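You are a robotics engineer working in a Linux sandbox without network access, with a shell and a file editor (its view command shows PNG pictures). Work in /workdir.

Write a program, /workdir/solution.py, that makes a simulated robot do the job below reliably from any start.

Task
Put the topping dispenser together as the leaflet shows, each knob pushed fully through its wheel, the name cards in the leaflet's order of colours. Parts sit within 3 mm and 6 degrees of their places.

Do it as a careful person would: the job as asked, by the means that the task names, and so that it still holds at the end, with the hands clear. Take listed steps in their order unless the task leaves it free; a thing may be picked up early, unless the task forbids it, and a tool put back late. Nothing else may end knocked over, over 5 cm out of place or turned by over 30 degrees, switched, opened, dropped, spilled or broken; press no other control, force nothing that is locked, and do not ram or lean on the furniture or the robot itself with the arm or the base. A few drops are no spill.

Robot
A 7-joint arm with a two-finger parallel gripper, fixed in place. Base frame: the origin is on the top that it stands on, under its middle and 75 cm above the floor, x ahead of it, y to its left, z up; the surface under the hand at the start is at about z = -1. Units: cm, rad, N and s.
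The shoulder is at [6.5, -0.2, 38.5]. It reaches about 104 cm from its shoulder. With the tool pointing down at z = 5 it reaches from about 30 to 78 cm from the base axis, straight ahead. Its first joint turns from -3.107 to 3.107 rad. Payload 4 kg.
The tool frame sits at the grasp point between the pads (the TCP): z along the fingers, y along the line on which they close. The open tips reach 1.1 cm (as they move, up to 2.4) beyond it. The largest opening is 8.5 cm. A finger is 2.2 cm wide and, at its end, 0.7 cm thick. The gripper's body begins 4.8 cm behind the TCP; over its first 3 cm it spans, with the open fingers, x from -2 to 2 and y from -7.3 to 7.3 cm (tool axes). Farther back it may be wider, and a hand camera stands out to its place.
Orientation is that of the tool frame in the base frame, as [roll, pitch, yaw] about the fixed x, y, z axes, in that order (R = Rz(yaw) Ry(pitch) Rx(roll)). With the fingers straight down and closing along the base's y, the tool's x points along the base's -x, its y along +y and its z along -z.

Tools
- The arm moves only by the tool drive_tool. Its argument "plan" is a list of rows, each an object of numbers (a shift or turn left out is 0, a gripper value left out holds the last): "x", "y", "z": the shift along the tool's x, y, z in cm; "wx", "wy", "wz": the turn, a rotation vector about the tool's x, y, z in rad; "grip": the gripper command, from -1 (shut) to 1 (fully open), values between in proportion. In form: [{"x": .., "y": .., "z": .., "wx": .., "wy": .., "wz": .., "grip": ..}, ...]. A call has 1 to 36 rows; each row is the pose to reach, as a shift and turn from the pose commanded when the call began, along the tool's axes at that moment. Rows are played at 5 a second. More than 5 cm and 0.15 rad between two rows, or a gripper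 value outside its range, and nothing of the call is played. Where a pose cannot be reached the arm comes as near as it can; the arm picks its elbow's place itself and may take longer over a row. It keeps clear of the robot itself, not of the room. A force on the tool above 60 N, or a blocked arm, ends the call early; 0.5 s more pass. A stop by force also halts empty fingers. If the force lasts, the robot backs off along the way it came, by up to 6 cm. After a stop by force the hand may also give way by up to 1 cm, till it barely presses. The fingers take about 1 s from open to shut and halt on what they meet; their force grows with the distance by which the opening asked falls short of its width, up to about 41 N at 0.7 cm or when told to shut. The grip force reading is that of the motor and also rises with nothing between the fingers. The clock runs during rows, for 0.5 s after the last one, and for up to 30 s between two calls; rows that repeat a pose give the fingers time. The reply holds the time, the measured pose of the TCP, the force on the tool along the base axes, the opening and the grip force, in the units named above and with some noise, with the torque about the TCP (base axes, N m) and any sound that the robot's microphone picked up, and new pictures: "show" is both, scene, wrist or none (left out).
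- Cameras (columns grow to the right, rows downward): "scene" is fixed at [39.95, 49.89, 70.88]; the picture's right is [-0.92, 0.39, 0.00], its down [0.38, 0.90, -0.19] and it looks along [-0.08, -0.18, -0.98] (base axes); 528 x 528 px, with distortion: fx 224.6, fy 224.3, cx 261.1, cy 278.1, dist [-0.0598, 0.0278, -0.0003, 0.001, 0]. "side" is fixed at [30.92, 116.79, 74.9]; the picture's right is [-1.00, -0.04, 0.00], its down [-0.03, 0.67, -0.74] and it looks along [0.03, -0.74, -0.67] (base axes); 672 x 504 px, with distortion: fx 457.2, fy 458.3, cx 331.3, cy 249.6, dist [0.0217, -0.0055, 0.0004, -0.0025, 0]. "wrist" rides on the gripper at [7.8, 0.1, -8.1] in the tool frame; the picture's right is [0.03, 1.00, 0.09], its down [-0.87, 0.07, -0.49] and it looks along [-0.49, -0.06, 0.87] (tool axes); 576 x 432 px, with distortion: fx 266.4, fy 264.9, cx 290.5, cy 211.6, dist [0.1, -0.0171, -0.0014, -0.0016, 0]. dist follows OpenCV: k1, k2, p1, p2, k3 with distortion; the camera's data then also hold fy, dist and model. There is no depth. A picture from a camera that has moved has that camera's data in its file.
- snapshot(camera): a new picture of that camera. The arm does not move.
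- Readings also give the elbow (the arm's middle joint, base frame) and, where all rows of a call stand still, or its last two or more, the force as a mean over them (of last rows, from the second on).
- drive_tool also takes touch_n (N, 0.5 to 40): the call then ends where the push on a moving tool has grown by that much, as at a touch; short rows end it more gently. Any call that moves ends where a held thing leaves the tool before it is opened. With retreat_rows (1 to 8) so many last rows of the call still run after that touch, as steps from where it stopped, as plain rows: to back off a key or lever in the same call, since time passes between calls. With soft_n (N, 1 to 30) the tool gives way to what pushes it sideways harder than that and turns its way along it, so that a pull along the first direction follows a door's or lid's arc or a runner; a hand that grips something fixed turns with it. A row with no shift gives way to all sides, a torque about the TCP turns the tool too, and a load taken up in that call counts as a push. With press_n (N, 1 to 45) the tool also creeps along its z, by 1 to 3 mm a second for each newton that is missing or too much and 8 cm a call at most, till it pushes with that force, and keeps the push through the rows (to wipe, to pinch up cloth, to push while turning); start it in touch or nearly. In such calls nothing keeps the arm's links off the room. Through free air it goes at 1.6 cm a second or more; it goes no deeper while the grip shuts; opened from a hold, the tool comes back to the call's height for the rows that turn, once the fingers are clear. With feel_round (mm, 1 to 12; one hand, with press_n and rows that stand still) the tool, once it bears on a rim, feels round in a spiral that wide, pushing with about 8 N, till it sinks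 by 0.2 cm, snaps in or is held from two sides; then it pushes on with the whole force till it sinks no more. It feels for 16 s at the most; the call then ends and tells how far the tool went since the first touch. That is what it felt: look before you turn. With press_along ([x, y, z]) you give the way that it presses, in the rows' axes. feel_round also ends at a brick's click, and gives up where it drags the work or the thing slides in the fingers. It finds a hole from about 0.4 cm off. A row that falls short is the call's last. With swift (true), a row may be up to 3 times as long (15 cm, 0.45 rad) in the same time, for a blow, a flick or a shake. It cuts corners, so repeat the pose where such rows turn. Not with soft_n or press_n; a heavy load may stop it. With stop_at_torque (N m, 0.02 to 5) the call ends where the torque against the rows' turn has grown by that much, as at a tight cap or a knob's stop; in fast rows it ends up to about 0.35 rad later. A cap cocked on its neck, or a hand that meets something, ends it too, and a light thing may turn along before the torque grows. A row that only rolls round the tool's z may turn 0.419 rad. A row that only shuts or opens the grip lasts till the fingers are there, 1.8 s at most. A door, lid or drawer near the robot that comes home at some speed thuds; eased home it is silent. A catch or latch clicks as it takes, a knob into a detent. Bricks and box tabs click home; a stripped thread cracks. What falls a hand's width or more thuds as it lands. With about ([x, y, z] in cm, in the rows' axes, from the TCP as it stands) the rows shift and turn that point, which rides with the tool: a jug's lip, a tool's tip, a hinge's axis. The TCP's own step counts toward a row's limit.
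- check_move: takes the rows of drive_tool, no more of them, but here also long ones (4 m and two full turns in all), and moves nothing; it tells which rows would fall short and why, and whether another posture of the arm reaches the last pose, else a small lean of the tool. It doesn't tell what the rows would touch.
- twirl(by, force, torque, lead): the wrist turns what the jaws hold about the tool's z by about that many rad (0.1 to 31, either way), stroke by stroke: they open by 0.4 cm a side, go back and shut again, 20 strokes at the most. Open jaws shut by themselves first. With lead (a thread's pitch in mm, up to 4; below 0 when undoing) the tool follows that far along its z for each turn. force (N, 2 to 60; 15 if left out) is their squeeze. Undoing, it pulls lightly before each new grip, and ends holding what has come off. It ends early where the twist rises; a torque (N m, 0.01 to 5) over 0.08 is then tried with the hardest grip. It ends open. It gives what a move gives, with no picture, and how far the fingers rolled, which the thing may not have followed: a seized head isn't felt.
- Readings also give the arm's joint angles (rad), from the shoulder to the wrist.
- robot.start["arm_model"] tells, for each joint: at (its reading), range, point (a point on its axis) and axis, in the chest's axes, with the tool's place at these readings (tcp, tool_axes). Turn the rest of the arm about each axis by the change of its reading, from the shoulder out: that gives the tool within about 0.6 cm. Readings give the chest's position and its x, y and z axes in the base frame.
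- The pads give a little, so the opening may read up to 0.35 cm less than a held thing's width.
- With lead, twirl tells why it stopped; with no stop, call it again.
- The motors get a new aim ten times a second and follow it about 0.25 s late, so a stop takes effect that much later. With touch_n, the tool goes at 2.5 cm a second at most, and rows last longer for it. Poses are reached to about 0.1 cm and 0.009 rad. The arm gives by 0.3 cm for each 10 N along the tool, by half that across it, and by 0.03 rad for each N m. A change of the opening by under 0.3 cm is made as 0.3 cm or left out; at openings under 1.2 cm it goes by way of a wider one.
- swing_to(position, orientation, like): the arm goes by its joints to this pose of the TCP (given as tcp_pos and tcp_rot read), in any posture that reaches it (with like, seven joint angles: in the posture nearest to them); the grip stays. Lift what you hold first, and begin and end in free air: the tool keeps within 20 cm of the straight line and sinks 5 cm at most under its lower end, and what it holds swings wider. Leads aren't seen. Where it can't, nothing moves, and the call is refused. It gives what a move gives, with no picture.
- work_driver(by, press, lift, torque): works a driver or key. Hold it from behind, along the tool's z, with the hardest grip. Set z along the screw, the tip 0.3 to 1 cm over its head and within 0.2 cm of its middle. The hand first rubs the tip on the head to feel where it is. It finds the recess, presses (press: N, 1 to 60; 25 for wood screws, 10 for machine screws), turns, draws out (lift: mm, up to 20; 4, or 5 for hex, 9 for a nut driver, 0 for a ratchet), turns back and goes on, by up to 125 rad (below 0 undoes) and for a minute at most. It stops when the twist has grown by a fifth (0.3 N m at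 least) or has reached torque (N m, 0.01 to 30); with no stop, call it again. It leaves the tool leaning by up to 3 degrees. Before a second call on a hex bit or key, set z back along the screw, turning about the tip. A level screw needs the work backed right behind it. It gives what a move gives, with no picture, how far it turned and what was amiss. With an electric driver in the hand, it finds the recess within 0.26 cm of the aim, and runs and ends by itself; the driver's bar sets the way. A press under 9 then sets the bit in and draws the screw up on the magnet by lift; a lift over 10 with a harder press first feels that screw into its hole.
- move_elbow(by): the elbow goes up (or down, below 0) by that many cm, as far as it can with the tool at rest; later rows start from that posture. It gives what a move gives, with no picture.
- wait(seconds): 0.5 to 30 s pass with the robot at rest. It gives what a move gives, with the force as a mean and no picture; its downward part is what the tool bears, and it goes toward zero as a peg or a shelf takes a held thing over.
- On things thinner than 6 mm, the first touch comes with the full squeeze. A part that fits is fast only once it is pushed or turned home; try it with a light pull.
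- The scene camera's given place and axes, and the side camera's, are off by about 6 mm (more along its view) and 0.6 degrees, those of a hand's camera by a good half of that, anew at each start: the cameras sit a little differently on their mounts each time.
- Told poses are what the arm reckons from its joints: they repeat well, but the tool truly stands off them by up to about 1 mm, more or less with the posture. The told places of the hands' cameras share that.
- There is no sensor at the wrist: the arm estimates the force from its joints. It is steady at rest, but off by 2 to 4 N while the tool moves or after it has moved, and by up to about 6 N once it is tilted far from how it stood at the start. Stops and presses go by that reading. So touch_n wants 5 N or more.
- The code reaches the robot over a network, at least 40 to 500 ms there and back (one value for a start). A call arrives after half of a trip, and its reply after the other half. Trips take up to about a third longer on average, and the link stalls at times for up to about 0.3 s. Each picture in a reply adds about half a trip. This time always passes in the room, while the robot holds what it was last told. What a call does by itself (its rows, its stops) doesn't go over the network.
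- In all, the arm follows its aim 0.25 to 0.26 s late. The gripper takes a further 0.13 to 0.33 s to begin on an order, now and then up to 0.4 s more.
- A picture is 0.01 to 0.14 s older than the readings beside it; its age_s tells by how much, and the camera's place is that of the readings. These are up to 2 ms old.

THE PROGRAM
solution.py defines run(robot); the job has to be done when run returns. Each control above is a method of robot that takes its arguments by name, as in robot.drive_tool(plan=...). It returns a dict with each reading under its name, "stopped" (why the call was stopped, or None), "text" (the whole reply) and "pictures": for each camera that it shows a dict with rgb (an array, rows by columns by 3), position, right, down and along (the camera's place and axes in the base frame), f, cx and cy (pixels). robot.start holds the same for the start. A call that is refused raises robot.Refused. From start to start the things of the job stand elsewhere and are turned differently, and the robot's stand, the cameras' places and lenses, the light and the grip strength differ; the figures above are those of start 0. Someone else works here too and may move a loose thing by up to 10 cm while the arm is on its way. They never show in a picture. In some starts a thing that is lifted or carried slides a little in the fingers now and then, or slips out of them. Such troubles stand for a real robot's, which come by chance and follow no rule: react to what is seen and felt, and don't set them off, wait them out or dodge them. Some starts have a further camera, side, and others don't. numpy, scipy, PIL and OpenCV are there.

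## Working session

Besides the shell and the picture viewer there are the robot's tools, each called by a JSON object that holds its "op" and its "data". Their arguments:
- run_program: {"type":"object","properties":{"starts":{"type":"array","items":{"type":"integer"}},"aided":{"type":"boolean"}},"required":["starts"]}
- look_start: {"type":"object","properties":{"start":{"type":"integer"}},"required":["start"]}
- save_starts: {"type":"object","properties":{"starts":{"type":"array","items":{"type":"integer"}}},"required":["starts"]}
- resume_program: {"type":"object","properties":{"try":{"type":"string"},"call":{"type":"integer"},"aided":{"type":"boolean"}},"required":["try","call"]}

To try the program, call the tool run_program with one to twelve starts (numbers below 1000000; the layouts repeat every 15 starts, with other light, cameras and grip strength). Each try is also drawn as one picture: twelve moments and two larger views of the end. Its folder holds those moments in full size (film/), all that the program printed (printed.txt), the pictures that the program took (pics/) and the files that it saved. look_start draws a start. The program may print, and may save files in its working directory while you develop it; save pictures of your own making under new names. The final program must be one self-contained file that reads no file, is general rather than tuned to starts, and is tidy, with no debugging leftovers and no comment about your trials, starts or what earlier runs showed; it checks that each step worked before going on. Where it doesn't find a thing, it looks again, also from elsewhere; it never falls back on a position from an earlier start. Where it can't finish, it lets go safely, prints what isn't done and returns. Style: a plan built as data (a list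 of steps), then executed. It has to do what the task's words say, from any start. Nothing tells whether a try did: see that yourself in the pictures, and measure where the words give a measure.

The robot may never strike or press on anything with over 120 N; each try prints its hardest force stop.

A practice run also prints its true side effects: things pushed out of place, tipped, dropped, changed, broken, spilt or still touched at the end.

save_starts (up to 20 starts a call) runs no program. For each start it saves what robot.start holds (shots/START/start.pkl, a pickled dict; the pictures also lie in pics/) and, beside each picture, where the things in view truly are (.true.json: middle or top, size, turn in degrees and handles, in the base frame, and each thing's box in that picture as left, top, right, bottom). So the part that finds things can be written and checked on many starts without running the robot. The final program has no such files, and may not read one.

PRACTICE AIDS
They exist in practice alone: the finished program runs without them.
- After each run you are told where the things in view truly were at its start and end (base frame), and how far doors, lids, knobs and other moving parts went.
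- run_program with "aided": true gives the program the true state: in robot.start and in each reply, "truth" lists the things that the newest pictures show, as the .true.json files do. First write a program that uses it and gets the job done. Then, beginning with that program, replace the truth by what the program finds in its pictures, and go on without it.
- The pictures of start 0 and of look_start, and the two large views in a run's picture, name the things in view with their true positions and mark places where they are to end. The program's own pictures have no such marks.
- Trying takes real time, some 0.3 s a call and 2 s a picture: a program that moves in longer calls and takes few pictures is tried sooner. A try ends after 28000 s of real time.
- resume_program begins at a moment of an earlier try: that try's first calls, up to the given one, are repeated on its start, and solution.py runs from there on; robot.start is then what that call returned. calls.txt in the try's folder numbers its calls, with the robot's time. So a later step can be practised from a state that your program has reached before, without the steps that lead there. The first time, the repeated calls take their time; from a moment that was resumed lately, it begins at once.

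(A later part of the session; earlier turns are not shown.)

```bash
cd /workdir; cat src/e_arm.py src/f_kinds.py src/g_bench.py
```

```text
# ----------------------------------------------------------------------------------------------
# The arm
# ----------------------------------------------------------------------------------------------

SHOULDER = np.array([6.0, 0.0, 38.5])
UPPER_ARM, FOREARM, WRIST_TO_TCP = 42.1, 31.4, 30.95
FULL_OPENING = 8.5
POINTING_DOWN = turn(X, math.pi)


class Trouble(Exception):
    """Something didn't go as planned."""


def clamp(value, low, high):
    return max(low, min(value, high))


def joints_for(pose):
    """The joint angles for a tool pose, whatever their ranges.

    The elbow is up, but where the wrist is nearly straight it leans sideways with the tool.
    """
    out = pose[:3, 3] - WRIST_TO_TCP * pose[:3, 2] - SHOULDER
    stretch = np.linalg.norm(out)
    elbow = math.acos(clamp((stretch ** 2 - UPPER_ARM ** 2 - FOREARM ** 2) / (2 * UPPER_ARM * FOREARM), -1, 1))
    rise = math.atan2(FOREARM * math.sin(elbow), UPPER_ARM + FOREARM * math.cos(elbow))
    line = rotation(Z * math.atan2(out[1], out[0])) @ rotation(Y * math.acos(out[2] / stretch))
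    down, aside, ahead = pose[:3, 2] @ line
    straightness = clamp((0.55 + elbow - rise - math.atan2(down, ahead)) / 0.35, 0, 1)
    upper = line @ rotation(Z * straightness * clamp(math.atan2(aside, down), -0.5, 0.5)) @ rotation(-Y * rise)
    wrist = rotation(-Y * elbow) @ upper.T @ pose[:3, :3] * (-1, -1, 1)
    return np.r_[ball_angles(upper, math.atan2(out[1], out[0])), elbow, ball_angles(wrist, 0)] * (1, 1, -1, 1, -1, 1, -1)


def ball_angles(axes, near):
    """The turns about z, y and z that make up a rotation, with the first of them nearest to an angle."""
    first = near + wrapped(math.atan2(axes[1, 2], axes[0, 2]) - near, math.pi)
    rest = rotation(-Z * first) @ axes
    return first, math.atan2(rest[0, 2], rest[2, 2]), math.atan2(rest[1, 0], rest[1, 1])


def forearm_pose(joints):
    base, lift, twist, elbow = joints[:4]
    return frame(SHOULDER) @ turn(Z, base) @ turn(Y, lift) @ turn(Z, -twist) @ shift(z=UPPER_ARM) @ turn(Y, elbow)


def pose_for(joints):
    roll, bend, spin = joints[4:]
    return (forearm_pose(joints) @ shift(z=FOREARM) @ turn(Z, -roll) @ turn(Y, bend) @ turn(Z, math.pi - spin)
            @ shift(z=WRIST_TO_TCP))


def strain(joints):
    """How near a posture is to the ends of the joints' ranges; infinite beyond them."""
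    base, lift, twist, elbow, roll, bend, spin = joints
    if not (abs(base) < 2.7 and abs(twist) < 1.1 and 0.25 < elbow < 2.49 and abs(roll) < (1.5 if bend > 0.2 else 0.4)
            and bend < 1.97 and abs(spin) < 2.93 and UPPER_ARM * math.sin(lift) + FOREARM * math.sin(lift + elbow) > 14):
        return math.inf
    return (max(abs(spin) - 2.4, 0) * 2 + max(0.5 - elbow, 0) * 2 + max(elbow - 2.35, 0) * 4
            + max(bend - 1.75, 0) * 3 + abs(twist))


def steps_between(pose, goal, longest):
    """Poses along the straight way to a goal, no further apart than a row may be."""
    step = difference(pose, goal)
    count = math.ceil(max(np.linalg.norm(step[:3]) / longest, np.linalg.norm(step[3:]) / 0.14, 1))
    return [nudged(pose, step * (k + 1) / count) for k in range(count)]


def nearest_on(way, pose):
    """The pose on a way that is nearest to a pose."""
    weights, feet = np.array([1, 1, 1, 100, 100, 100]), []
    for start, end in zip(way, way[1:]):
        step = difference(start, end)
        share = difference(start, pose) @ (weights * step) / (step @ (weights * step) + 1e-9)
        feet.append(nudged(start, clamp(share, 0, 1) * step))
    return min(feet, key=lambda foot: difference(foot, pose) ** 2 @ weights, default=pose)


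def sweep(start, joints, goal, count=None):
    """Pairs of a pose and its joint angles along the way to a goal on which all joints move evenly."""
    change, error = joints_for(goal) - joints, difference(pose_for(joints), start)
    count = count or math.ceil(np.abs(change) @ (14, 14, 10, 10, 6, 6, 3) + 0.01)
    return [(nudged(pose_for(joints + share * change), (1 - share) * error), joints + share * change)
            for share in np.linspace(0, 1, count + 1)[1:]]


class Arm:
    def __init__(self, robot):
        self.robot, self.grip, self.holding = robot, 1.0, False
        self.note(robot.start)

    def note(self, reply, way=()):
        """Takes in a reply. The aim is the pose last commanded: the way's end, or where on it the tool stopped."""
        self.pose = frame(reply["tcp_pos"], Rotation.from_euler("xyz", reply["tcp_rot"]).as_matrix())
        self.opening, self.joints = reply["gripper_width"], np.array(reply["joint angles"])
        self.stopped, self.reply = reply["stopped"], reply
        self.aim = self.pose if not way else nearest_on(way, self.pose) if self.stopped else way[-1]
        if "out of reach" in reply["text"] or apart(self.aim, self.pose)[0] > 1.5:
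            self.aim = self.pose
        if self.holding and self.opening < (self.grip + 1) / 2 * FULL_OPENING + 0.1:
            self.holding = False
            raise Trouble("it slipped out of the fingers")

    def follow(self, way, longest=4.5, rest=0, **options):
        """Drives through the poses of a way and rests for some rows. False if it was stopped."""
        poses = [self.aim]
        for goal in way:
            poses += steps_between(poses[-1], goal, longest)
        poses = poses[1:] + poses[-1:] * rest
        while poses:
            rows = [difference(self.aim, pose) for pose in poses[:36]]
            rows = list(itertools.takewhile(lambda row: np.linalg.norm(row[3:]) < 2.9, rows))
            plan = [dict(zip(("x", "y", "z", "wx", "wy", "wz"), map(float, row)), grip=self.grip) for row in rows]
            self.note(self.robot.drive_tool(plan=plan, **options), [self.aim, *poses[:len(rows)]])
            (cm, rad), poses = apart(self.pose, poses[len(rows) - 1]), poses[len(rows):]
            if self.stopped or cm > 1.5 or rad > 0.1:
                return False
            poses = steps_between(self.aim, poses[0], longest) + poses[1:] if poses else []
        return True

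    def set_opening(self, cm):
        self.grip, self.holding = float(clamp(2 * cm / FULL_OPENING - 1, -1, 1)), False
        self.note(self.robot.drive_tool(plan=[dict(grip=self.grip)] * 2), [self.aim] * 2)

    def close_on(self, width, squeeze):
        self.set_opening(width - squeeze)
        self.holding = max(width - squeeze, width - 0.6, 0) + 0.1 < self.opening < width + 0.3

    def swing(self, goal):
        """Goes to a pose with all joints moving evenly. False if it was stopped."""
        count = math.ceil(abs(joints_for(goal)[0] - self.joints[0]) / 1.2 + 0.01)
        for pose, joints in sweep(self.pose, self.joints, goal, count):
            try:
                reply = self.robot.swing_to(position=pose[:3, 3].tolist(), like=joints.tolist(),
                                            orientation=Rotation.from_matrix(pose[:3, :3]).as_euler("xyz").tolist())
                self.note(reply, [pose])
            except self.robot.Refused:
                self.follow([between for between, _ in sweep(self.pose, self.joints, pose)])
            if self.stopped or apart(self.pose, pose)[0] > 1.5:
                return False
        return True

# ----------------------------------------------------------------------------------------------
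# How each kind of thing lies, is taken and goes in
# ----------------------------------------------------------------------------------------------

@dataclass(eq=False)
class Grasp:
    pose: np.ndarray  # of the tool, in the thing's frame
    width: float  # on which the fingers close
    opening: float  # with which they come
    cost: float  # above 0 for a grasp that serves only to lay the thing down another way


def pinches(contact, across, width, opening, depth, leans, copies=(np.eye(4),), cost=0.0):
    """Grasps that close along across on a contact, which then lies depth behind the fingertips.

    The fingers point down, leaned about the line on which they close by each of the leans (degrees).
    """
    grasps = []
    for lean, side, copy in itertools.product(leans, (1, -1), copies):
        along = rotation(across * lean * DEG) @ -Z
        pose = frame(contact - (tip_reach(width) - depth) * along, np.c_[np.cross(side * across, along), side * across, along])
        grasps.append(Grasp(copy @ pose, width, opening, cost))
    return grasps


def pokes(contact, leans):
    """Tool poses at which the edge of the shut fingertips, leading along y, touches a contact."""
    edge = np.array([1.1, 0, tip_reach(0) - 0.45])
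    return [frame(contact) @ turn(X, lean * DEG) @ turn(Z, math.pi / 2) @ POINTING_DOWN @ frame(-edge) @ side
            for lean in leans for side in turns(Z, 2)]


def lying(shape, *attitudes):
    """Each attitude, raised so that the shape rests on z = 0."""
    return [moved(attitude, -Z * apply(attitude, shape.corners)[:, 2].min()) for attitude in attitudes]


def both(first, second):
    return [a @ b for a in first for b in second]


@dataclass(eq=False)
class Kind:
    name: str
    shape: Shape
    hull: Shape  # what others keep clear of
    yaws: range  # degrees at which a search tries it
    rests: list = field(default_factory=lambda: [np.eye(4)])  # how it can lie on the table; the usual way first
    sign: Shape = None  # what a search looks for, if not all of it
    lookalikes: list = field(default_factory=lambda: [np.eye(4)])  # turns that a search doesn't tell apart
    twins: list = field(default_factory=lambda: [np.eye(4)])  # turns that leave it as it is
    glances: int = 2  # in how many views a search tries each spot
    wobble: float = 0.3  # degrees by which it may lie off level
    margin: float = 0.4
    grasps: list = ()
    squeeze: float = 1.0  # cm by which the opening asked falls short of its width
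    count: int = 3
    host: "Kind" = None
    seat: tuple = (0, 0, 0)  # its place in the host's frame
    way_in: tuple = (0, 0, 0)  # from where it is let go to where it is just free of the host
    short: tuple = (0, 0, 0)  # from its place to where it is let go; the rest is a push
    play: float = 0.1  # its room to each side as it goes in
    standoff: float = 0.5  # the least distance from the host at which it doesn't hide it
    twist: float = 0.0  # by how much it is turned to and fro about its y axis as it goes in
    pushes: list = ()  # tool poses at which the shut fingers touch it for that push


def make_kinds():
    quarter, half = math.pi / 2, math.pi
    every_lean, upright = range(-180, 180, 15), np.eye(4)
    stand = Kind("stand", stand_shape(), Shape([box(17, 4.6, (0, STAND_TOP)), box(17, (-7.2, 0), (6.2, RAIL_TOP)),
                                                box(17, (-7.2, 0), (0, 0.4))]), range(0, 360, 8),
                 lookalikes=[shift(k * PITCH) for k in (0, -1, 1)], margin=0.15, count=1)
    tray = Kind("tray", tray_shape(), tray_shape(), range(0, 360, 10), margin=0.0,
                lookalikes=[upright, shift(y=-11.2) @ turn(Z, half)], count=1)
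    leaflet = Kind("leaflet", leaflet_shape(), Shape([prism([(0, 0), (15, 26.3), (20, 26.3), (20, 0)], 0, 20.7)], 2),
                   range(0, 360, 8), sign=leaflet_shape((0, 20.7), (0, 9.5)), glances=3, margin=1.0, count=1)

    catcher = Kind("crumb catcher", catcher_shape(), Shape([box(14.85, 5.6, (0, 1.6))]), range(0, 180, 6),
                   twins=turns(Z, 2), grasps=pinches(-5.45 * Y + 1.15 * Z, Y, 0.3, 2.4, 0.6, [0, -20, 20], turns(Z, 2)),
                   count=1, host=stand, seat=(0, -2.55, STAND_FLOOR), short=(0, -4.5, 0.2), way_in=(0, -5.7, 0),
                   pushes=pokes((0, -5.6, 0.7), [10, 17]))

    shape = chute_shape()
    walls = mirrored([box((2.5, 2.8), 2.8, (SPIGOT, CHUTE_TOP))], X) + mirrored([box(2.5, (2, 2.8), (SPIGOT, 6.3)),
                                                                               box(2.5, (2.5, 2.8), (6.3, CHUTE_TOP))], Y)
    chute = Kind("chute", shape, Shape(walls + [box(2.1, 1.6, (0, SPIGOT))]), range(0, 360, 15),
                 lying(shape, upright, turn(X, quarter), turn(X, half)), lookalikes=turns(Z, 4)[:2], twins=turns(Z, 2),
                 grasps=pinches(4.5 * Z, X, 5.6, 7.2, 1.2, every_lean, turns(Z, 4)[:2]),
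                 host=stand, seat=(0, 0, STAND_TOP - SPIGOT), way_in=(0, 0, SPIGOT))

    shape = wheel_shape()
    wheel = Kind("wheel", shape, Shape([prism(polygon(2.3, 6), 1, 1.85), box(0.8, 2.4, 0.8)]), range(0, 180, 20),
                 lying(shape, upright, turn(X, quarter)), lookalikes=turns(Z, 12)[:6],
                 twins=both(turns(Z, 2), turns(Y, 6)),
                 grasps=pinches(1.95 * Z, X, 2.45, 4.0, 0.65, range(-30, 31, 10), turns(Y, 6))
                 + pinches(0 * Z, Y, 4.8, 6.4, 0.9, every_lean, cost=0.5)
                 + pinches(0 * Z, X, 4.6, 6.2, 0.9, every_lean, turns(Y, 3), cost=1.0),
                 host=chute, seat=(0, 0, AXLE_HEIGHT), way_in=(0, 0, 3.6))

    shape = knob_shape()
    knob = Kind("knob", shape, Shape([prism(polygon(1.7, 8), 1, (-4.35, -2.4)), box(0.5, (-2.4, KNOB_TIP), 0.5)]),
                range(0, 360, 12), lying(shape, turn(X, -11 * DEG), upright, turn(X, quarter)), twins=turns(Y, 6),
                lookalikes=[shift(y=KNOB_HEAD) @ turn(Z, k * 14 * DEG) @ shift(y=-KNOB_HEAD) for k in range(-3, 4)],
                wobble=2.5, margin=0.2,
                grasps=pinches(KNOB_HEAD * Y + 1.3 * Z, Y, 1.95, 3.1, 0.5, [0], turns(Y, 36))
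                + pinches(KNOB_HEAD * Y, X, 3.3, 4.9, 0.5, range(-45, 46, 15), turns(Y, 12), cost=1.0),
                host=chute, seat=(0, -2.8 - KNOB_SHOULDER, AXLE_HEIGHT), way_in=(0, -5.7, 0), twist=22 * DEG)

    shape = hopper_shape()
    hopper = Kind("hopper", shape, Shape([box(3.25, 3.25, (0, 2)), box(4.3, 4.3, (2, HOPPER_TOP))]), range(0, 360, 15),
                  lying(shape, upright, turn(X, quarter), turn(X, half)), twins=turns(Z, 4), glances=3, margin=0.3,
                  grasps=pinches(-4.15 * Y + 10 * Z, Y, 0.3, 2.6, 1.5, range(-50, 51, 10), turns(Z, 4))
                  + pinches(0.5 * Z, X, 6.5, 8.0, 0.4, range(135, 226, 15), turns(Z, 4)[:2], cost=1.0),
                  host=chute, seat=(0, 0, CHUTE_TOP - COLLAR_DEPTH), way_in=(0, 0, COLLAR_DEPTH), standoff=3.0)

    shape = lid_shape()
    lid = Kind("lid", shape, Shape([box(4.4, 4.4, (0, 1.3)), box(1.2, 1.2, (1.3, 3.3))]), range(0, 360, 15),
               lying(shape, upright, turn(X, half - 24 * DEG)), twins=turns(Z, 4),
               grasps=pinches(2.7 * Z, X, 2.4, 4.4, 0.85, range(-40, 41, 10), turns(Z, 24)[:12]),
               host=hopper, seat=(0, 0, HOPPER_TOP - LIP), way_in=(0, 0, LIP))

    cards = {}
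    for colour, rgb in CARD_COLOURS.items():
        shape = card_shape(rgb)
        cards[colour] = Kind(colour + " card", shape, card_shape(rgb), range(0, 360, 12),
                             lying(shape, upright, turn(X, quarter)), twins=turns(Z, 2), margin=0.1,
                             grasps=pinches(2.75 * Z, X, 5.6, 6.4, 0.7, range(-60, 61, 5)), squeeze=0.3, count=1,
                             host=stand, seat=(0, SLOT_Y, RAIL_TOP - 1.2), way_in=(0, 0, 1.2), play=0.07)
    return stand, tray, leaflet, catcher, chute, wheel, knob, hopper, lid, cards


STAND, TRAY, LEAFLET, CATCHER, CHUTE, WHEEL, KNOB, HOPPER, LID, CARDS = make_kinds()
ROBOT_PIECES = [box((-10, 12.5), (-12.5, 21.7), (-2, 11)), prism(polygon(5.2, 8) + SHOULDER[:2], 2, (11, 33)),
                prism(polygon(3.5, 8) + (-4.5, 17.2), 2, (11, 90))]
ROBOT = Kind("robot", Shape([Piece(piece.corners, finish=VAGUE) for piece in ROBOT_PIECES]), Shape(ROBOT_PIECES, 2),
             range(0), margin=0.8)

# ----------------------------------------------------------------------------------------------
# What is known to be on the table
# ----------------------------------------------------------------------------------------------

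class Part(Body):
    def __init__(self, kind, pose):
        super().__init__(kind.shape, pose)
        self.kind, self.bay = kind, None

    @property
    def middle(self):
        return apply(self.place, self.kind.hull.middle)

    @property
    def corners(self):
        return apply(self.place, self.kind.hull.corners)


class Room:
    """The hulls that the hand and what it holds have to keep clear of."""

    def __init__(self, parts, floor):
        self.floor, self.hulls = floor, [part.kind.hull for part in parts]
        self.inverses = [inverse(part.place) for part in parts]
        self.margins = [part.kind.margin if part.on is None else 0.0 for part in parts]
        self.middles = np.array([apply(part.place, part.kind.hull.middle) for part in parts])
        self.radii = np.array([hull.radius for hull in self.hulls]) + self.margins
        self.tall = [k for k, part in enumerate(parts) if part.kind is not ROBOT and part.corners[:, 2].max() > 15]

    def gap(self, pose, shape, most=2.0):
        """The least room round a shape at a pose, up to most."""
        most = min((shape.corners @ pose[2, :3]).min() + pose[2, 3] - self.floor, most)
        for k in np.flatnonzero(shape.distance(apply(inverse(pose), self.middles)) - self.radii < most):
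            most = self.hulls[k].gap(shape, self.inverses[k] @ pose, most + self.margins[k]) - self.margins[k]
        return most

    def hand_gap(self, pose, opening, most=2.0):
        """The least room round the hand and the forearm, up to most."""
        forearm = apply(forearm_pose(joints_for(pose)), np.outer(np.linspace(0, FOREARM, 9), Z))
        for k in self.tall:
            most = min(self.hulls[k].distance(apply(self.inverses[k], forearm)).min() - 6, most)
        return self.gap(pose, hand_shape(round(opening, 1)), most)


@dataclass
class Region:
    """Where a search looks: in squares round some spots."""
    spots: np.ndarray
    slide: float  # half the side of a square
    rests: list = None  # how the thing lies there, if not as it usually does on the table
    ground: list = ()
    height: float = 0.1  # by how much its height may be off
    wobble: float = 0.0  # degrees by which it may lean


def squares(pose, x, y, slide, **more):
    """The region that covers a stretch of the table, given in the frame of a pose."""
    ticks = 2 * slide * np.arange(-8, 9)
    spots = pose[:3, 3] + np.array(list(itertools.product(ticks, ticks, [0])))
    low, high = np.transpose([span(x), span(y)]) + [[-0.7 * slide], [0.7 * slide]]
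    local = apply(inverse(pose), spots)[:, :2]
    return Region(spots[((local > low) & (local < high)).all(1)], slide, **more)


class Bench:
    """The things on the table, as the pictures have shown them."""

    SURE = 0.45

    def __init__(self):
        self.parts, self.stand, self.table = [Part(ROBOT, np.eye(4))], None, -1.0
        self.headroom = 0.0  # kept over the table for things that haven't been found yet
        self.spots = []  # where things have lain, so that one can be laid down there

    def of(self, kind):
        return [part for part in self.parts if part.kind is kind]

    def loose(self, kind):
        return [part for part in self.of(kind) if part.on is None]

    def missing(self, kind):
        return kind.count - len(self.of(kind))

    def fitted(self, kind, bay):
        return next((part for part in self.of(kind) if part.bay == bay), None)

    def host(self, kind, bay):
        return self.stand if kind.host is STAND else self.fitted(kind.host, bay)

    def seat(self, kind, bay):
        """Where a part of a kind belongs in a bay."""
        return self.host(kind, bay).place @ shift(bay * PITCH if kind.host is STAND else 0) @ frame(kind.seat)

    def off_seat(self, part):
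        """A fitted part's shift and turn off its seat, and the twin by which it is nearest to it."""
        seat = self.seat(part.kind, part.bay)
        return min(((difference(seat, part.place @ inverse(twin)), twin) for twin in part.kind.twins),
                   key=lambda entry: np.linalg.norm(entry[0][3:]))

    def snug(self, part):
        """Brings the pose of a part that sits in its place within the play that it has there."""
        off, twin = self.off_seat(part)
        play = np.r_[0.11, 0.11, 0.03, np.array([0.25, 0.25, 2]) * DEG]
        part.pose = inverse(self.stand.pose) @ nudged(self.seat(part.kind, part.bay), np.clip(off, -play, play)) @ twin

    def room(self, *leave_out):
        return Room([part for part in self.parts if part not in leave_out], self.table + self.headroom)

    def clutter_height(self, poses):
        """The top of the tallest loose part that someone may have moved under some tool poses."""
        way = np.array(poses)[:, :2, 3]
        return max([self.table + self.headroom] + [part.corners[:, 2].max() for part in self.parts if part.kind.host
                                                   and part.on is None and cdist(way, part.corners[:, :2]).min() < 16])

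    def level(self):
        """Sets the stand level, and takes the table's height from it."""
        self.stand.pose = frame(self.stand.pose[:3, 3]) @ turn(Z, heading(self.stand.pose))
        self.table = self.stand.pose[2, 3]

    def tiles(self, x, y, size):
        """The middles of squares that cover a stretch of the table, given in the stand's frame."""
        ticks = [np.linspace(low + size / 2, high - size / 2, math.ceil((high - low) / size)) for low, high in (x, y)]
        return apply(self.stand.pose, [(a, b, 0) for k, a in enumerate(ticks[0]) for b in ticks[1][::(-1) ** k]])

    def best_views(self, views, middle, radius, count):
        """The views that show a patch nearest, steepest and least hidden."""
        def badness(view):
            sight = view.pose[:3, 3] - middle
            return np.linalg.norm(sight) / min(unit(sight)[2], 0.9) ** 3 * (6 - 5 * view.share_seen(patch, screens))

        patch = middle + np.c_[np.vstack([polygon(radius, 10), polygon(radius / 2, 5)]), np.zeros(15)]
        screens = [part for part in self.parts if part.kind in (ROBOT, STAND, LEAFLET)]
        return sorted((view for view in views if view.shows(view.project(middle))), key=badness)[:count]

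    def settle(self, part, views, height=0.1, lookalikes=(np.eye(4),), wobble=0.0):
        """Fits a loose part to some views, starting from each of some turns. Returns how well it agrees."""
        def belief(cm, degrees):
            return Belief(part, (cm, cm, height), (wobble, wobble, degrees), frame(part.middle))

        wobble = max(wobble, part.kind.wobble)
        start, guesses, outcomes = part.pose, [], [(0.0, part.pose)]
        for lookalike in lookalikes:
            part.pose = start @ lookalike
            guesses.append((seek(views, belief(0.5, min(30 / part.shape.radius, 10)), self.parts), part.pose))
        for share, part.pose in sorted(guesses, key=lambda guess: -guess[0])[:2]:
            if share > 0.35:
                seek(views, belief(0.25, 15 / part.shape.radius), self.parts, 8)
                outcomes.append((fit([(view, part) for view in views], [belief(0.5, 5)], self.parts), part.pose))
        agreement, part.pose = max(outcomes, key=lambda outcome: outcome[0])
        return agreement

    def overlaps(self, part):
        return any(np.linalg.norm(other.middle - part.middle) < 2.2
                   or other.kind.hull.distance(apply(inverse(other.place), [part.middle]))[0] < 0
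                   for other in self.parts if other is not part and other.kind is not TRAY)

    def search(self, kind, views, region, count=1):
        """Looks for things of a kind in a region, and adds up to count of them."""
        sign, slide, candidates = kind.sign or kind.shape, region.slide, []
        for spot, rest in itertools.product(region.spots, region.rests or kind.rests[:1]):
            body = Body(sign, moved(rest, (*(spot - apply(rest, sign.middle))[:2], self.table)))
            for view in self.best_views(views, apply(body.pose, sign.middle), 0.7 * (slide + sign.radius), kind.glances):
                candidates += matches(view, body, distinct_yaws(kind, rest), slide, self.parts, region.ground)
        tried, found = [], []
        for likeness, pose in sorted(candidates, key=lambda candidate: -candidate[0]):
            part = Part(kind, pose)
            if len(tried) < 5 + 4 * count and not self.overlaps(part) and \
                    all(cm > 0.7 or rad > 0.2 for cm, rad in (apart(pose, other) for other in tried)):
                tried.append(pose)
                nearest = self.best_views(views, apply(pose, sign.middle), sign.radius, 3)
                found.append((self.settle(part, nearest, region.height, kind.lookalikes, region.wobble), likeness, part))
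        added = []
        for agreement, likeness, part in sorted(found, key=lambda entry: -entry[0] ** 2 * entry[1]):
            if agreement > self.SURE and len(added) < count and not self.overlaps(part):
                part.merit = agreement, likeness
                added.append(part)
                self.parts.append(part)
        return added


def distinct_yaws(kind, rest):
    """The kind's yaws, without those at which it would look as at an earlier one."""
    repeats = [rotation_vector((rest @ twin @ inverse(rest))[:3, :3]) for twin in kind.twins]
    period = min([abs(w[2]) for w in repeats if abs(w[2]) > 0.1 and math.hypot(*w[:2]) < 0.01] + [2 * math.pi])
    return [yaw * DEG for yaw in kind.yaws if yaw * DEG < period - 0.01]
```

```bash
cd /workdir; cat src/h_hand.py src/i_survey.py src/j_choice.py
```

```text
# ----------------------------------------------------------------------------------------------
# The hand: where it may go, and what its camera sees
# ----------------------------------------------------------------------------------------------

SIGHT = rotation(-15 * DEG * Y) @ Z  # between the fingertips and the top of the picture, in the tool frame
LEANS = [np.eye(4)] + [turn(rotation(Z * way * DEG) @ X, lean * DEG)
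                       for lean in (15, 30, 45) for way in range(0, 360, 45)]
ATTITUDES = both(turns(Z, 16), [POINTING_DOWN @ lean for lean in LEANS])


def within_reach(pose):
    """The pose, drawn in or pushed out as far as the arm needs."""
    out = pose[:3, 3] - WRIST_TO_TCP * pose[:3, 2] - SHOULDER
    radius = math.hypot(*out[:2])
    least, most = (math.sqrt(max(stretch ** 2 - out[2] ** 2, 16.0 ** 2)) for stretch in (27.0, 72.0))
    return moved(pose, out * (1, 1, 0) * (clamp(radius, least, most) / radius - 1))


class Hand:
    ROOMY = 1.5

    def __init__(self, robot, bench):
        self.arm, self.bench, self.camera = Arm(robot), bench, Camera()
        self.mount = inverse(self.arm.pose) @ told_pose(robot.start["pictures"]["wrist"])
        self.held = None

    def gap(self, pose, room):
        """The room round the hand and what it holds."""
        gap = room.hand_gap(pose, self.arm.opening)
        return gap if self.held is None else room.gap(pose @ self.held.pose, self.held.kind.hull, gap)

    def lowest(self, pose):
        """The height of the lowest point of the hand and what it holds."""
        corners = [hand_shape(round(self.arm.opening, 1)).corners]
        if self.held is not None:
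            corners.append(apply(self.held.pose, self.held.kind.hull.corners))
        return apply(pose, np.vstack(corners))[:, 2].min()

    def exits(self, pose, height, room):
        """Poses at a height that a clear straight way leads to: upwards, backwards, or slanting."""
        if pose[2, 3] > height - 1:
            yield pose
            return
        need = min(self.gap(pose, room), self.ROOMY) - 0.2
        for direction in (Z, 0.3 * Z - pose[:3, 2], *np.c_[polygon(0.45, 8), np.ones(8)]):
            corner = within_reach(moved(pose, direction / direction[2] * (height - pose[2, 3])))
            if strain(joints_for(corner)) < math.inf and all(self.gap(between, room) > need
                                                             for between in steps_between(pose, corner, 2)):
                yield corner

    def route(self, goal):
        """The two corners of the lowest clear way to a pose that leads up, across and down."""
        room, start, now = self.bench.room(), self.arm.pose, self.arm.joints
        for height in (0, 8, 13, 18, 24, 30, 36, 44):
            for up, down in itertools.product(*(itertools.islice(self.exits(pose, height, room), 1 + 2 * (height > 40))
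                                                for pose in (start, goal))):
                across = [pose for pose, _ in sweep(up, now if up is start else now + wrapped(joints_for(up) - now), down)]
                short = len(across) < 3
                need = min([self.ROOMY] + [self.gap(pose, room) for pose in (start, goal) if short]) - 0.2
                if (short or min(map(self.lowest, across)) > self.bench.clutter_height(across) + 0.7) and \
                        all(self.gap(pose, room) > need for pose in across):
                    return up, down
        raise Trouble("there is no clear way for the hand")

    def go(self, goal, before_descent=None):
        arm = self.arm
        up, down = self.route(goal)
        while up is not arm.pose and arm.follow([up]):
            up, down = self.route(goal)
        arrived = up is arm.pose and arm.swing(down)
        if arrived and down is not goal:
            if before_descent:
                before_descent()
            arrived = arm.follow([goal], 3, 1)
        if not arrived:
            raise Trouble(f"the arm didn't get there ({arm.stopped or 'out of reach'})")

    def look(self):
        picture = self.arm.robot.snapshot(camera="wrist")["pictures"]["wrist"]
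        riders = [Body(finger_shape(round(self.arm.opening, 1)), told_pose(picture) @ inverse(self.mount))]
        if self.held is not None:
            self.held.on = riders[0]
            riders.append(self.held)
        return View(picture, self.camera, riders)

    def look_at(self, target, distance, dislike):
        """Looks at a point from the free pose that is least disliked."""
        room, now, options = self.bench.room(), self.arm.joints, []
        for attitude in ATTITUDES:
            pose = moved(attitude, target - attitude[:3, :3] @ (self.mount[:3, 3] + distance * SIGHT))
            joints = joints_for(pose)
            if strain(joints) < math.inf:
                options.append((dislike(pose) + 0.3 * strain(joints) + 0.1 * np.abs(joints - now).max(), pose))
        for _, pose in sorted(options, key=lambda option: option[0]):
            if self.gap(pose, room) > self.ROOMY:
                self.go(pose)
                return self.look()
        raise Trouble("the camera can't be brought into place")


def along(direction):
    """Dislikes poses by how far their line of sight is from a direction."""
    return lambda pose: np.linalg.norm(pose[:3, :3] @ SIGHT - unit(np.array(direction, float)))


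def unlike(earlier, direction=(0, 0, 0)):
    """Dislikes poses by how like they are to one of some earlier ones, and by how far they look off a direction."""
    def contrast(pose, other):
        change = pose - other
        return np.linalg.norm(change[2, :3]) + 0.5 * np.linalg.norm(change[:2, 0]) + np.linalg.norm(change[:2, 2])

    return lambda pose: 3 * along(direction)(pose) - min((contrast(pose, other) for other in earlier), default=0)

# ----------------------------------------------------------------------------------------------
# Looking round for the things
# ----------------------------------------------------------------------------------------------

BAYS = (-1, 0, 1)
WORK_AREA = (-52, 60), (-42, 24)  # in the stand's frame
ON_TABLE, ON_TRAY = [TRAY, CATCHER, LID, CHUTE, WHEEL, HOPPER], [*CARDS.values(), KNOB]


class Survey:
    def __init__(self, hand):
        self.hand, self.bench, self.views = hand, hand.bench, []

    def take_stock(self):
        bench = self.bench
        bench.headroom = 29.0
        self.find_stand()
        self.overlook(33, 42, -Z)
        self.calibrate()
        if not self.find([LEAFLET], lambda kind: [squares(bench.stand.pose, (-30, 66), (-6, 44), 14)]):
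            raise Trouble("the leaflet wasn't found")
        bench.headroom = 13.0
        self.circle_stand()
        self.calibrate()
        self.find(ON_TABLE, self.anywhere)
        bench.headroom = 0.0
        for tray in bench.of(TRAY):
            for direction in ((0, 0.6, -1), (0, -0.4, -1)):
                self.glance(tray.middle, 26, along(tray.pose[:3, :3] @ direction))
        for kind in ON_TRAY:
            for region in self.on_tray(kind):
                bench.search(kind, self.views, region, kind.count)
        self.find(ON_TABLE + ON_TRAY, self.however)
        for part in bench.parts:
            if part.kind in ON_TABLE[1:]:
                bench.spots += [moved(part.pose, x * part.pose[:3, 0])[:2, 3] for x in (-9, 0, 9) if abs(x) < part.shape.high[0]]

    def look_again(self, spot):
        """Looks round a spot, and searches for whatever is missing or no longer where it was."""
        def near(kind):
            return self.on_tray(kind) + [squares(frame(spot), 12, 12, 14 if kind.shape.radius > 10 else 6, **self.fallen(kind))]

        bench, self.views, spot = self.bench, [], np.array([*spot[:2], self.bench.table])
        bench.headroom = 13.0
        for direction in ((0, 0, -1), (0.5, 0.3, -1), (-0.5, 0.3, -1), (0, -0.5, -1)):
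            self.glance(spot, 34, along(bench.stand.pose[:3, :3] @ direction))
        for part in [part for part in bench.parts if part.kind in ON_TABLE + ON_TRAY and part.on is None]:
            others = [other for other in bench.parts if other is not part and other.kind is not TRAY]
            views = [view for view in self.views if view.share_seen(part.corners, others) > 0.9]
            if len(views) > 1 and bench.settle(part, views) < bench.SURE:
                bench.parts.remove(part)
        self.check_stand()
        self.search(ON_TABLE + ON_TRAY, near)
        self.find(ON_TABLE + ON_TRAY, self.however)
        bench.headroom = 0.0

    def check_stand(self):
        """Follows the stand, with all that is on it, if it has been moved."""
        bench, stand, before, everything = self.bench, self.bench.stand, self.bench.stand.pose, self.bench.parts
        views = [view for view in self.views if view.share_seen(stand.corners) > 0.6]
        if len(views) > 1 and bench.settle(stand, views, 0.01) < bench.SURE:
            bench.parts = [part for part in everything if stand not in (part, part.on)]
            found = bench.search(STAND, views, squares(before, 0, 0, 14, height=0.01))
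            stand.pose, bench.parts = found[0].pose if found else before, everything

    def glance(self, target, distance, dislike):
        with contextlib.suppress(Trouble):
            self.views.append(self.hand.look_at(target, distance, dislike))

    def overlook(self, spacing, distance, direction):
        for spot in self.bench.tiles(*WORK_AREA, spacing):
            self.glance(spot, distance, along(self.bench.stand.pose[:3, :3] @ direction))

    def circle_stand(self):
        poses = []
        for bay in (0, 1, 1, 0, -1, -1):
            self.glance(apply(self.bench.stand.pose, (bay * 7, -2, 7)), 24, unlike(poses))
            poses.append(self.hand.arm.pose)

    def find_stand(self):
        """Sweeps high over the table till the stand shows."""
        bench, side = self.bench, math.copysign(1, self.hand.arm.pose[1, 3])
        region = squares(shift(34), 14, 42, 14, height=0.8)
        for bearing in (25, 60, -25, 0, -60, 90, -90):
            facing = frame(SHOULDER * (1, 1, 0)) @ turn(Z, side * bearing * DEG)
            self.hand.go(facing @ shift(46, 0, 40) @ turn(Z, side * 90 * DEG) @ turn(Y, -15 * DEG) @ POINTING_DOWN)
            self.views.append(self.hand.look())
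            for stand in bench.search(STAND, self.views[-1:], region):
                self.glance(stand.middle, 42, along(-Z))
                if bench.settle(stand, self.views[-1:], 0.8, STAND.lookalikes) > 0.6:
                    bench.stand = stand
                    return bench.level()
                bench.parts.remove(stand)
        raise Trouble("the stand wasn't found")

    def calibrate(self):
        """Finds the camera's error of mounting and the table's height from all views of the stand."""
        bench = self.bench
        beliefs = [Belief(bench.stand, 1.5, (0.02, 0.02, 3)), Belief(self.hand.camera, (0.3, 0.3, 0.6), 0.4)]
        for reaches in ((16, 12, 8, 5), (8, 4, 2.5, 2)):
            agreement = fit([(view, bench.stand) for view in self.views], beliefs, bench.parts, reaches)
        if agreement < bench.SURE:
            raise Trouble("the stand can't be made out")
        bench.level()

    def anywhere(self, kind, **how):
        return [squares(self.bench.stand.pose, *WORK_AREA, 14 if kind.shape.radius > 10 else 7, **how)]

    def on_tray(self, kind):
        y, z, slide = (-7, 2.25, 4.5) if kind is KNOB else (0, 0.4, 2)
        return [Region(apply(tray.pose, [(x, y, 0) for x in (-7.6, 0, 7.6)]), slide, [shift(z=z)], [tray])
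                for tray in self.bench.of(TRAY) if kind in ON_TRAY]

    @staticmethod
    def fallen(kind):
        return dict(rests=kind.rests, height=0.4, wobble=25 / kind.shape.radius)

    def however(self, kind):
        return self.on_tray(kind) + self.anywhere(kind, **self.fallen(kind))

    def search(self, kinds, where):
        """Searches the views for the missing things of some kinds. True if none is missing then."""
        for kind in kinds:
            for region in where(kind):
                if self.bench.missing(kind):
                    self.bench.search(kind, self.views, region, self.bench.missing(kind))
        return not any(map(self.bench.missing, kinds))

    def find(self, kinds, where):
        """Searches, and takes more views from elsewhere while things are missing."""
        for direction in ((0.3, 0.4, -1), (-0.3, -0.3, -1)):
            if self.search(kinds, where):
                return True
            self.overlook(25, 36, direction)
        return self.search(kinds, where)

    def read_colours(self):
        """The cards' colours in the leaflet's picture from above, from left to right."""
        def hue(colour):
            return np.log(colour) - np.log(colour).mean()

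        def colour_at(x, y, half_width):
            patch = np.stack([*np.meshgrid(np.linspace(-half_width, half_width, 25) + x, np.linspace(-0.15, 0.15, 5) + y),
                              np.zeros((5, 25))], -1)
            return np.median(sample(view.rgb, view.project(apply(leaflet.pose @ LEAFLET_PAGE, patch))).mean(0), 0) + 1

        leaflet, = self.bench.of(LEAFLET)
        for direction, distance in (((0, 0.6, -1), 22), ((0.3, 0.4, -1), 19), ((-0.3, 0.9, -1), 25), ((0, 0.2, -1), 30)):
            self.glance(apply(leaflet.pose @ LEAFLET_PAGE, LEAFLET_STRIPS[1]), distance,
                        along(leaflet.pose[:3, :3] @ direction))
            view = self.views[-1]
            self.bench.settle(leaflet, [view] + self.bench.best_views(self.views[:-1], leaflet.middle, 15, 2))
            grey = np.median([colour_at(x, y, 0.6) for x, y, _ in np.array(LEAFLET_STRIPS[:2]) + 2.8 * X], 0)
            hues = [hue(colour_at(x, y, 1.2) / grey) for x, y, _ in LEAFLET_STRIPS]
            for order in itertools.permutations(CARD_COLOURS):
                if all(seen @ unit(hue(CARD_COLOURS[name])) > max(0.75 * np.linalg.norm(seen), 0.04)
                       for seen, name in zip(hues, order)):
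                    return order
        raise Trouble("the leaflet's order of colours can't be read")

# ----------------------------------------------------------------------------------------------
# Choosing a part, a grasp and a way round to put it
# ----------------------------------------------------------------------------------------------

HOVER, LIFT, STANDOFF = 7.0, 2.5, 3.0
TO_FINGERTIPS = turn(Y, -33 * DEG)  # from the tool's z to the camera's line of sight to them


@dataclass(eq=False)
class Target:
    pose: np.ndarray  # where a part is let go
    way_out: np.ndarray  # from there to where it is just free
    final: bool = True  # False on the table

    def offset(self, standoff):
        return self.way_out + standoff * unit(self.way_out)


@dataclass
class Transfer:
    part: Part
    grasp: Grasp
    target: Target
    twin: np.ndarray
    cost: float


def backed(tool, cm=HOVER):
    return tool @ shift(z=-cm)


def release_opening(width):
    return max(width + 0.7, 1.3)


def effort(tool, offset):
    """How awkward it is to be at a pose, to back off from it and to move from it by an offset."""
    if tilt(tool) > 62 * DEG:
        return math.inf
    grazing = max(tilt(tool @ TO_FINGERTIPS) - 50 * DEG, 0)
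    return (3 * tilt(tool) ** 2 + 6 * grazing ** 2
            + max(strain(joints_for(pose)) for pose in (tool, backed(tool), moved(tool, offset))))


def crowding(tool, offset, opening, room):
    """How near the hand comes to things meanwhile."""
    gap = 0.8
    for pose in (tool, *(backed(tool, cm) for cm in (1, 2.5, 4.5, HOVER)), moved(tool, offset / 2), moved(tool, offset)):
        gap = room.hand_gap(pose, opening, gap)
        if gap < 0.08:
            return math.inf
    return 2 * (0.8 - gap) ** 2


class Chooser:
    """Weighs the ways to move one of some like parts."""

    def __init__(self, bench, parts):
        self.bench, self.parts, self.kind = bench, parts, parts[0].kind
        self.rooms, self.crowdings = {part: bench.room(part) for part in parts}, {}
        self.takes = [(grasp, part, effort(part.place @ grasp.pose, LIFT * Z)) for grasp in self.kind.grasps
                      for part in parts]
        self.takes = [take for take in self.takes if take[2] < math.inf]

    def crowding(self, part, tool, offset, opening):
        key = part, (tool.round(3) + 0.0).tobytes(), opening
        if key not in self.crowdings:
            self.crowdings[key] = crowding(tool, offset, opening, self.rooms[part])
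        return self.crowdings[key]

    def options(self, target):
        twists = (-self.kind.twist, self.kind.twist) if self.kind.twist and target.final else (0,)
        for grasp, takes in itertools.groupby(self.takes, key=lambda take: take[0]):
            if not (grasp.cost and target.final):
                puts = [(twin, max(effort(target.pose @ turn(Y, twist) @ twin @ grasp.pose, target.offset(STANDOFF))
                                   for twist in twists)) for twin in self.kind.twins]
                for (_, part, take), (twin, put) in itertools.product(takes, puts):
                    if put < math.inf:
                        turning = 0.5 * apart(part.place, target.pose @ twin)[1]
                        yield Transfer(part, grasp, target, twin, grasp.cost + take + put + turning)

    def transfer(self, target):
        """The easiest way to bring a part to a target in one grasp, or None."""
        best = None
        for option in sorted(self.options(target), key=lambda option: option.cost):
            if best and option.cost > best.cost:
                break
            part, grasp = option.part, option.grasp
            take, put = part.place @ grasp.pose, target.pose @ option.twin @ grasp.pose
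            if self.kind.twist and target.final:
                put = moved(put, unit(target.way_out))  # at the very end a finger may graze the chute
            option.cost += self.crowding(part, take, LIFT * Z, grasp.opening)
            if option.cost < math.inf:
                option.cost += (self.crowding(part, put, target.offset(STANDOFF), release_opening(grasp.width))
                                + 0.03 * np.abs(joints_for(take) - joints_for(put)).max())
            if option.cost < (best.cost if best else math.inf):
                best = option
        return best

    def detour(self, target):
        """A way to lay a part on the table so that it can go to a target from there, or at least lies better."""
        for rest in self.kind.rests:
            for stop in itertools.islice(table_places(self.bench, self.kind, rest), 48):
                if rest is not self.kind.rests[0] or Chooser(self.bench, [Part(self.kind, stop.pose)]).transfer(target):
                    transfer = self.transfer(stop)
                    if transfer:
                        return transfer
        raise Trouble("no grasp brings it there")


def table_places(bench, kind, attitude):
    """Free places on the table for a part in an attitude, the handiest first."""
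    room, attitude = bench.room(), lying(kind.shape, attitude)[0]
    attitude = moved(attitude, -apply(attitude, kind.shape.middle) * (1, 1, 0))
    spots = [frame((*spot, bench.table)) for spot in bench.spots]
    for spot in sorted(spots, key=lambda spot: abs(math.hypot(*spot[:2, 3]) - 50) - 4 * room.gap(
            moved(spot @ attitude, 6 * Z), kind.hull, 6)):
        for yaw in (0, 45, -45, 90, -90, 135, -135, 180):
            pose = spot @ turn(Z, heading(bench.stand.pose) + yaw * DEG) @ attitude
            if Room(bench.parts, -math.inf).gap(pose, kind.hull) > 1:
                yield Target(pose, 0.3 * Z, final=False)
```

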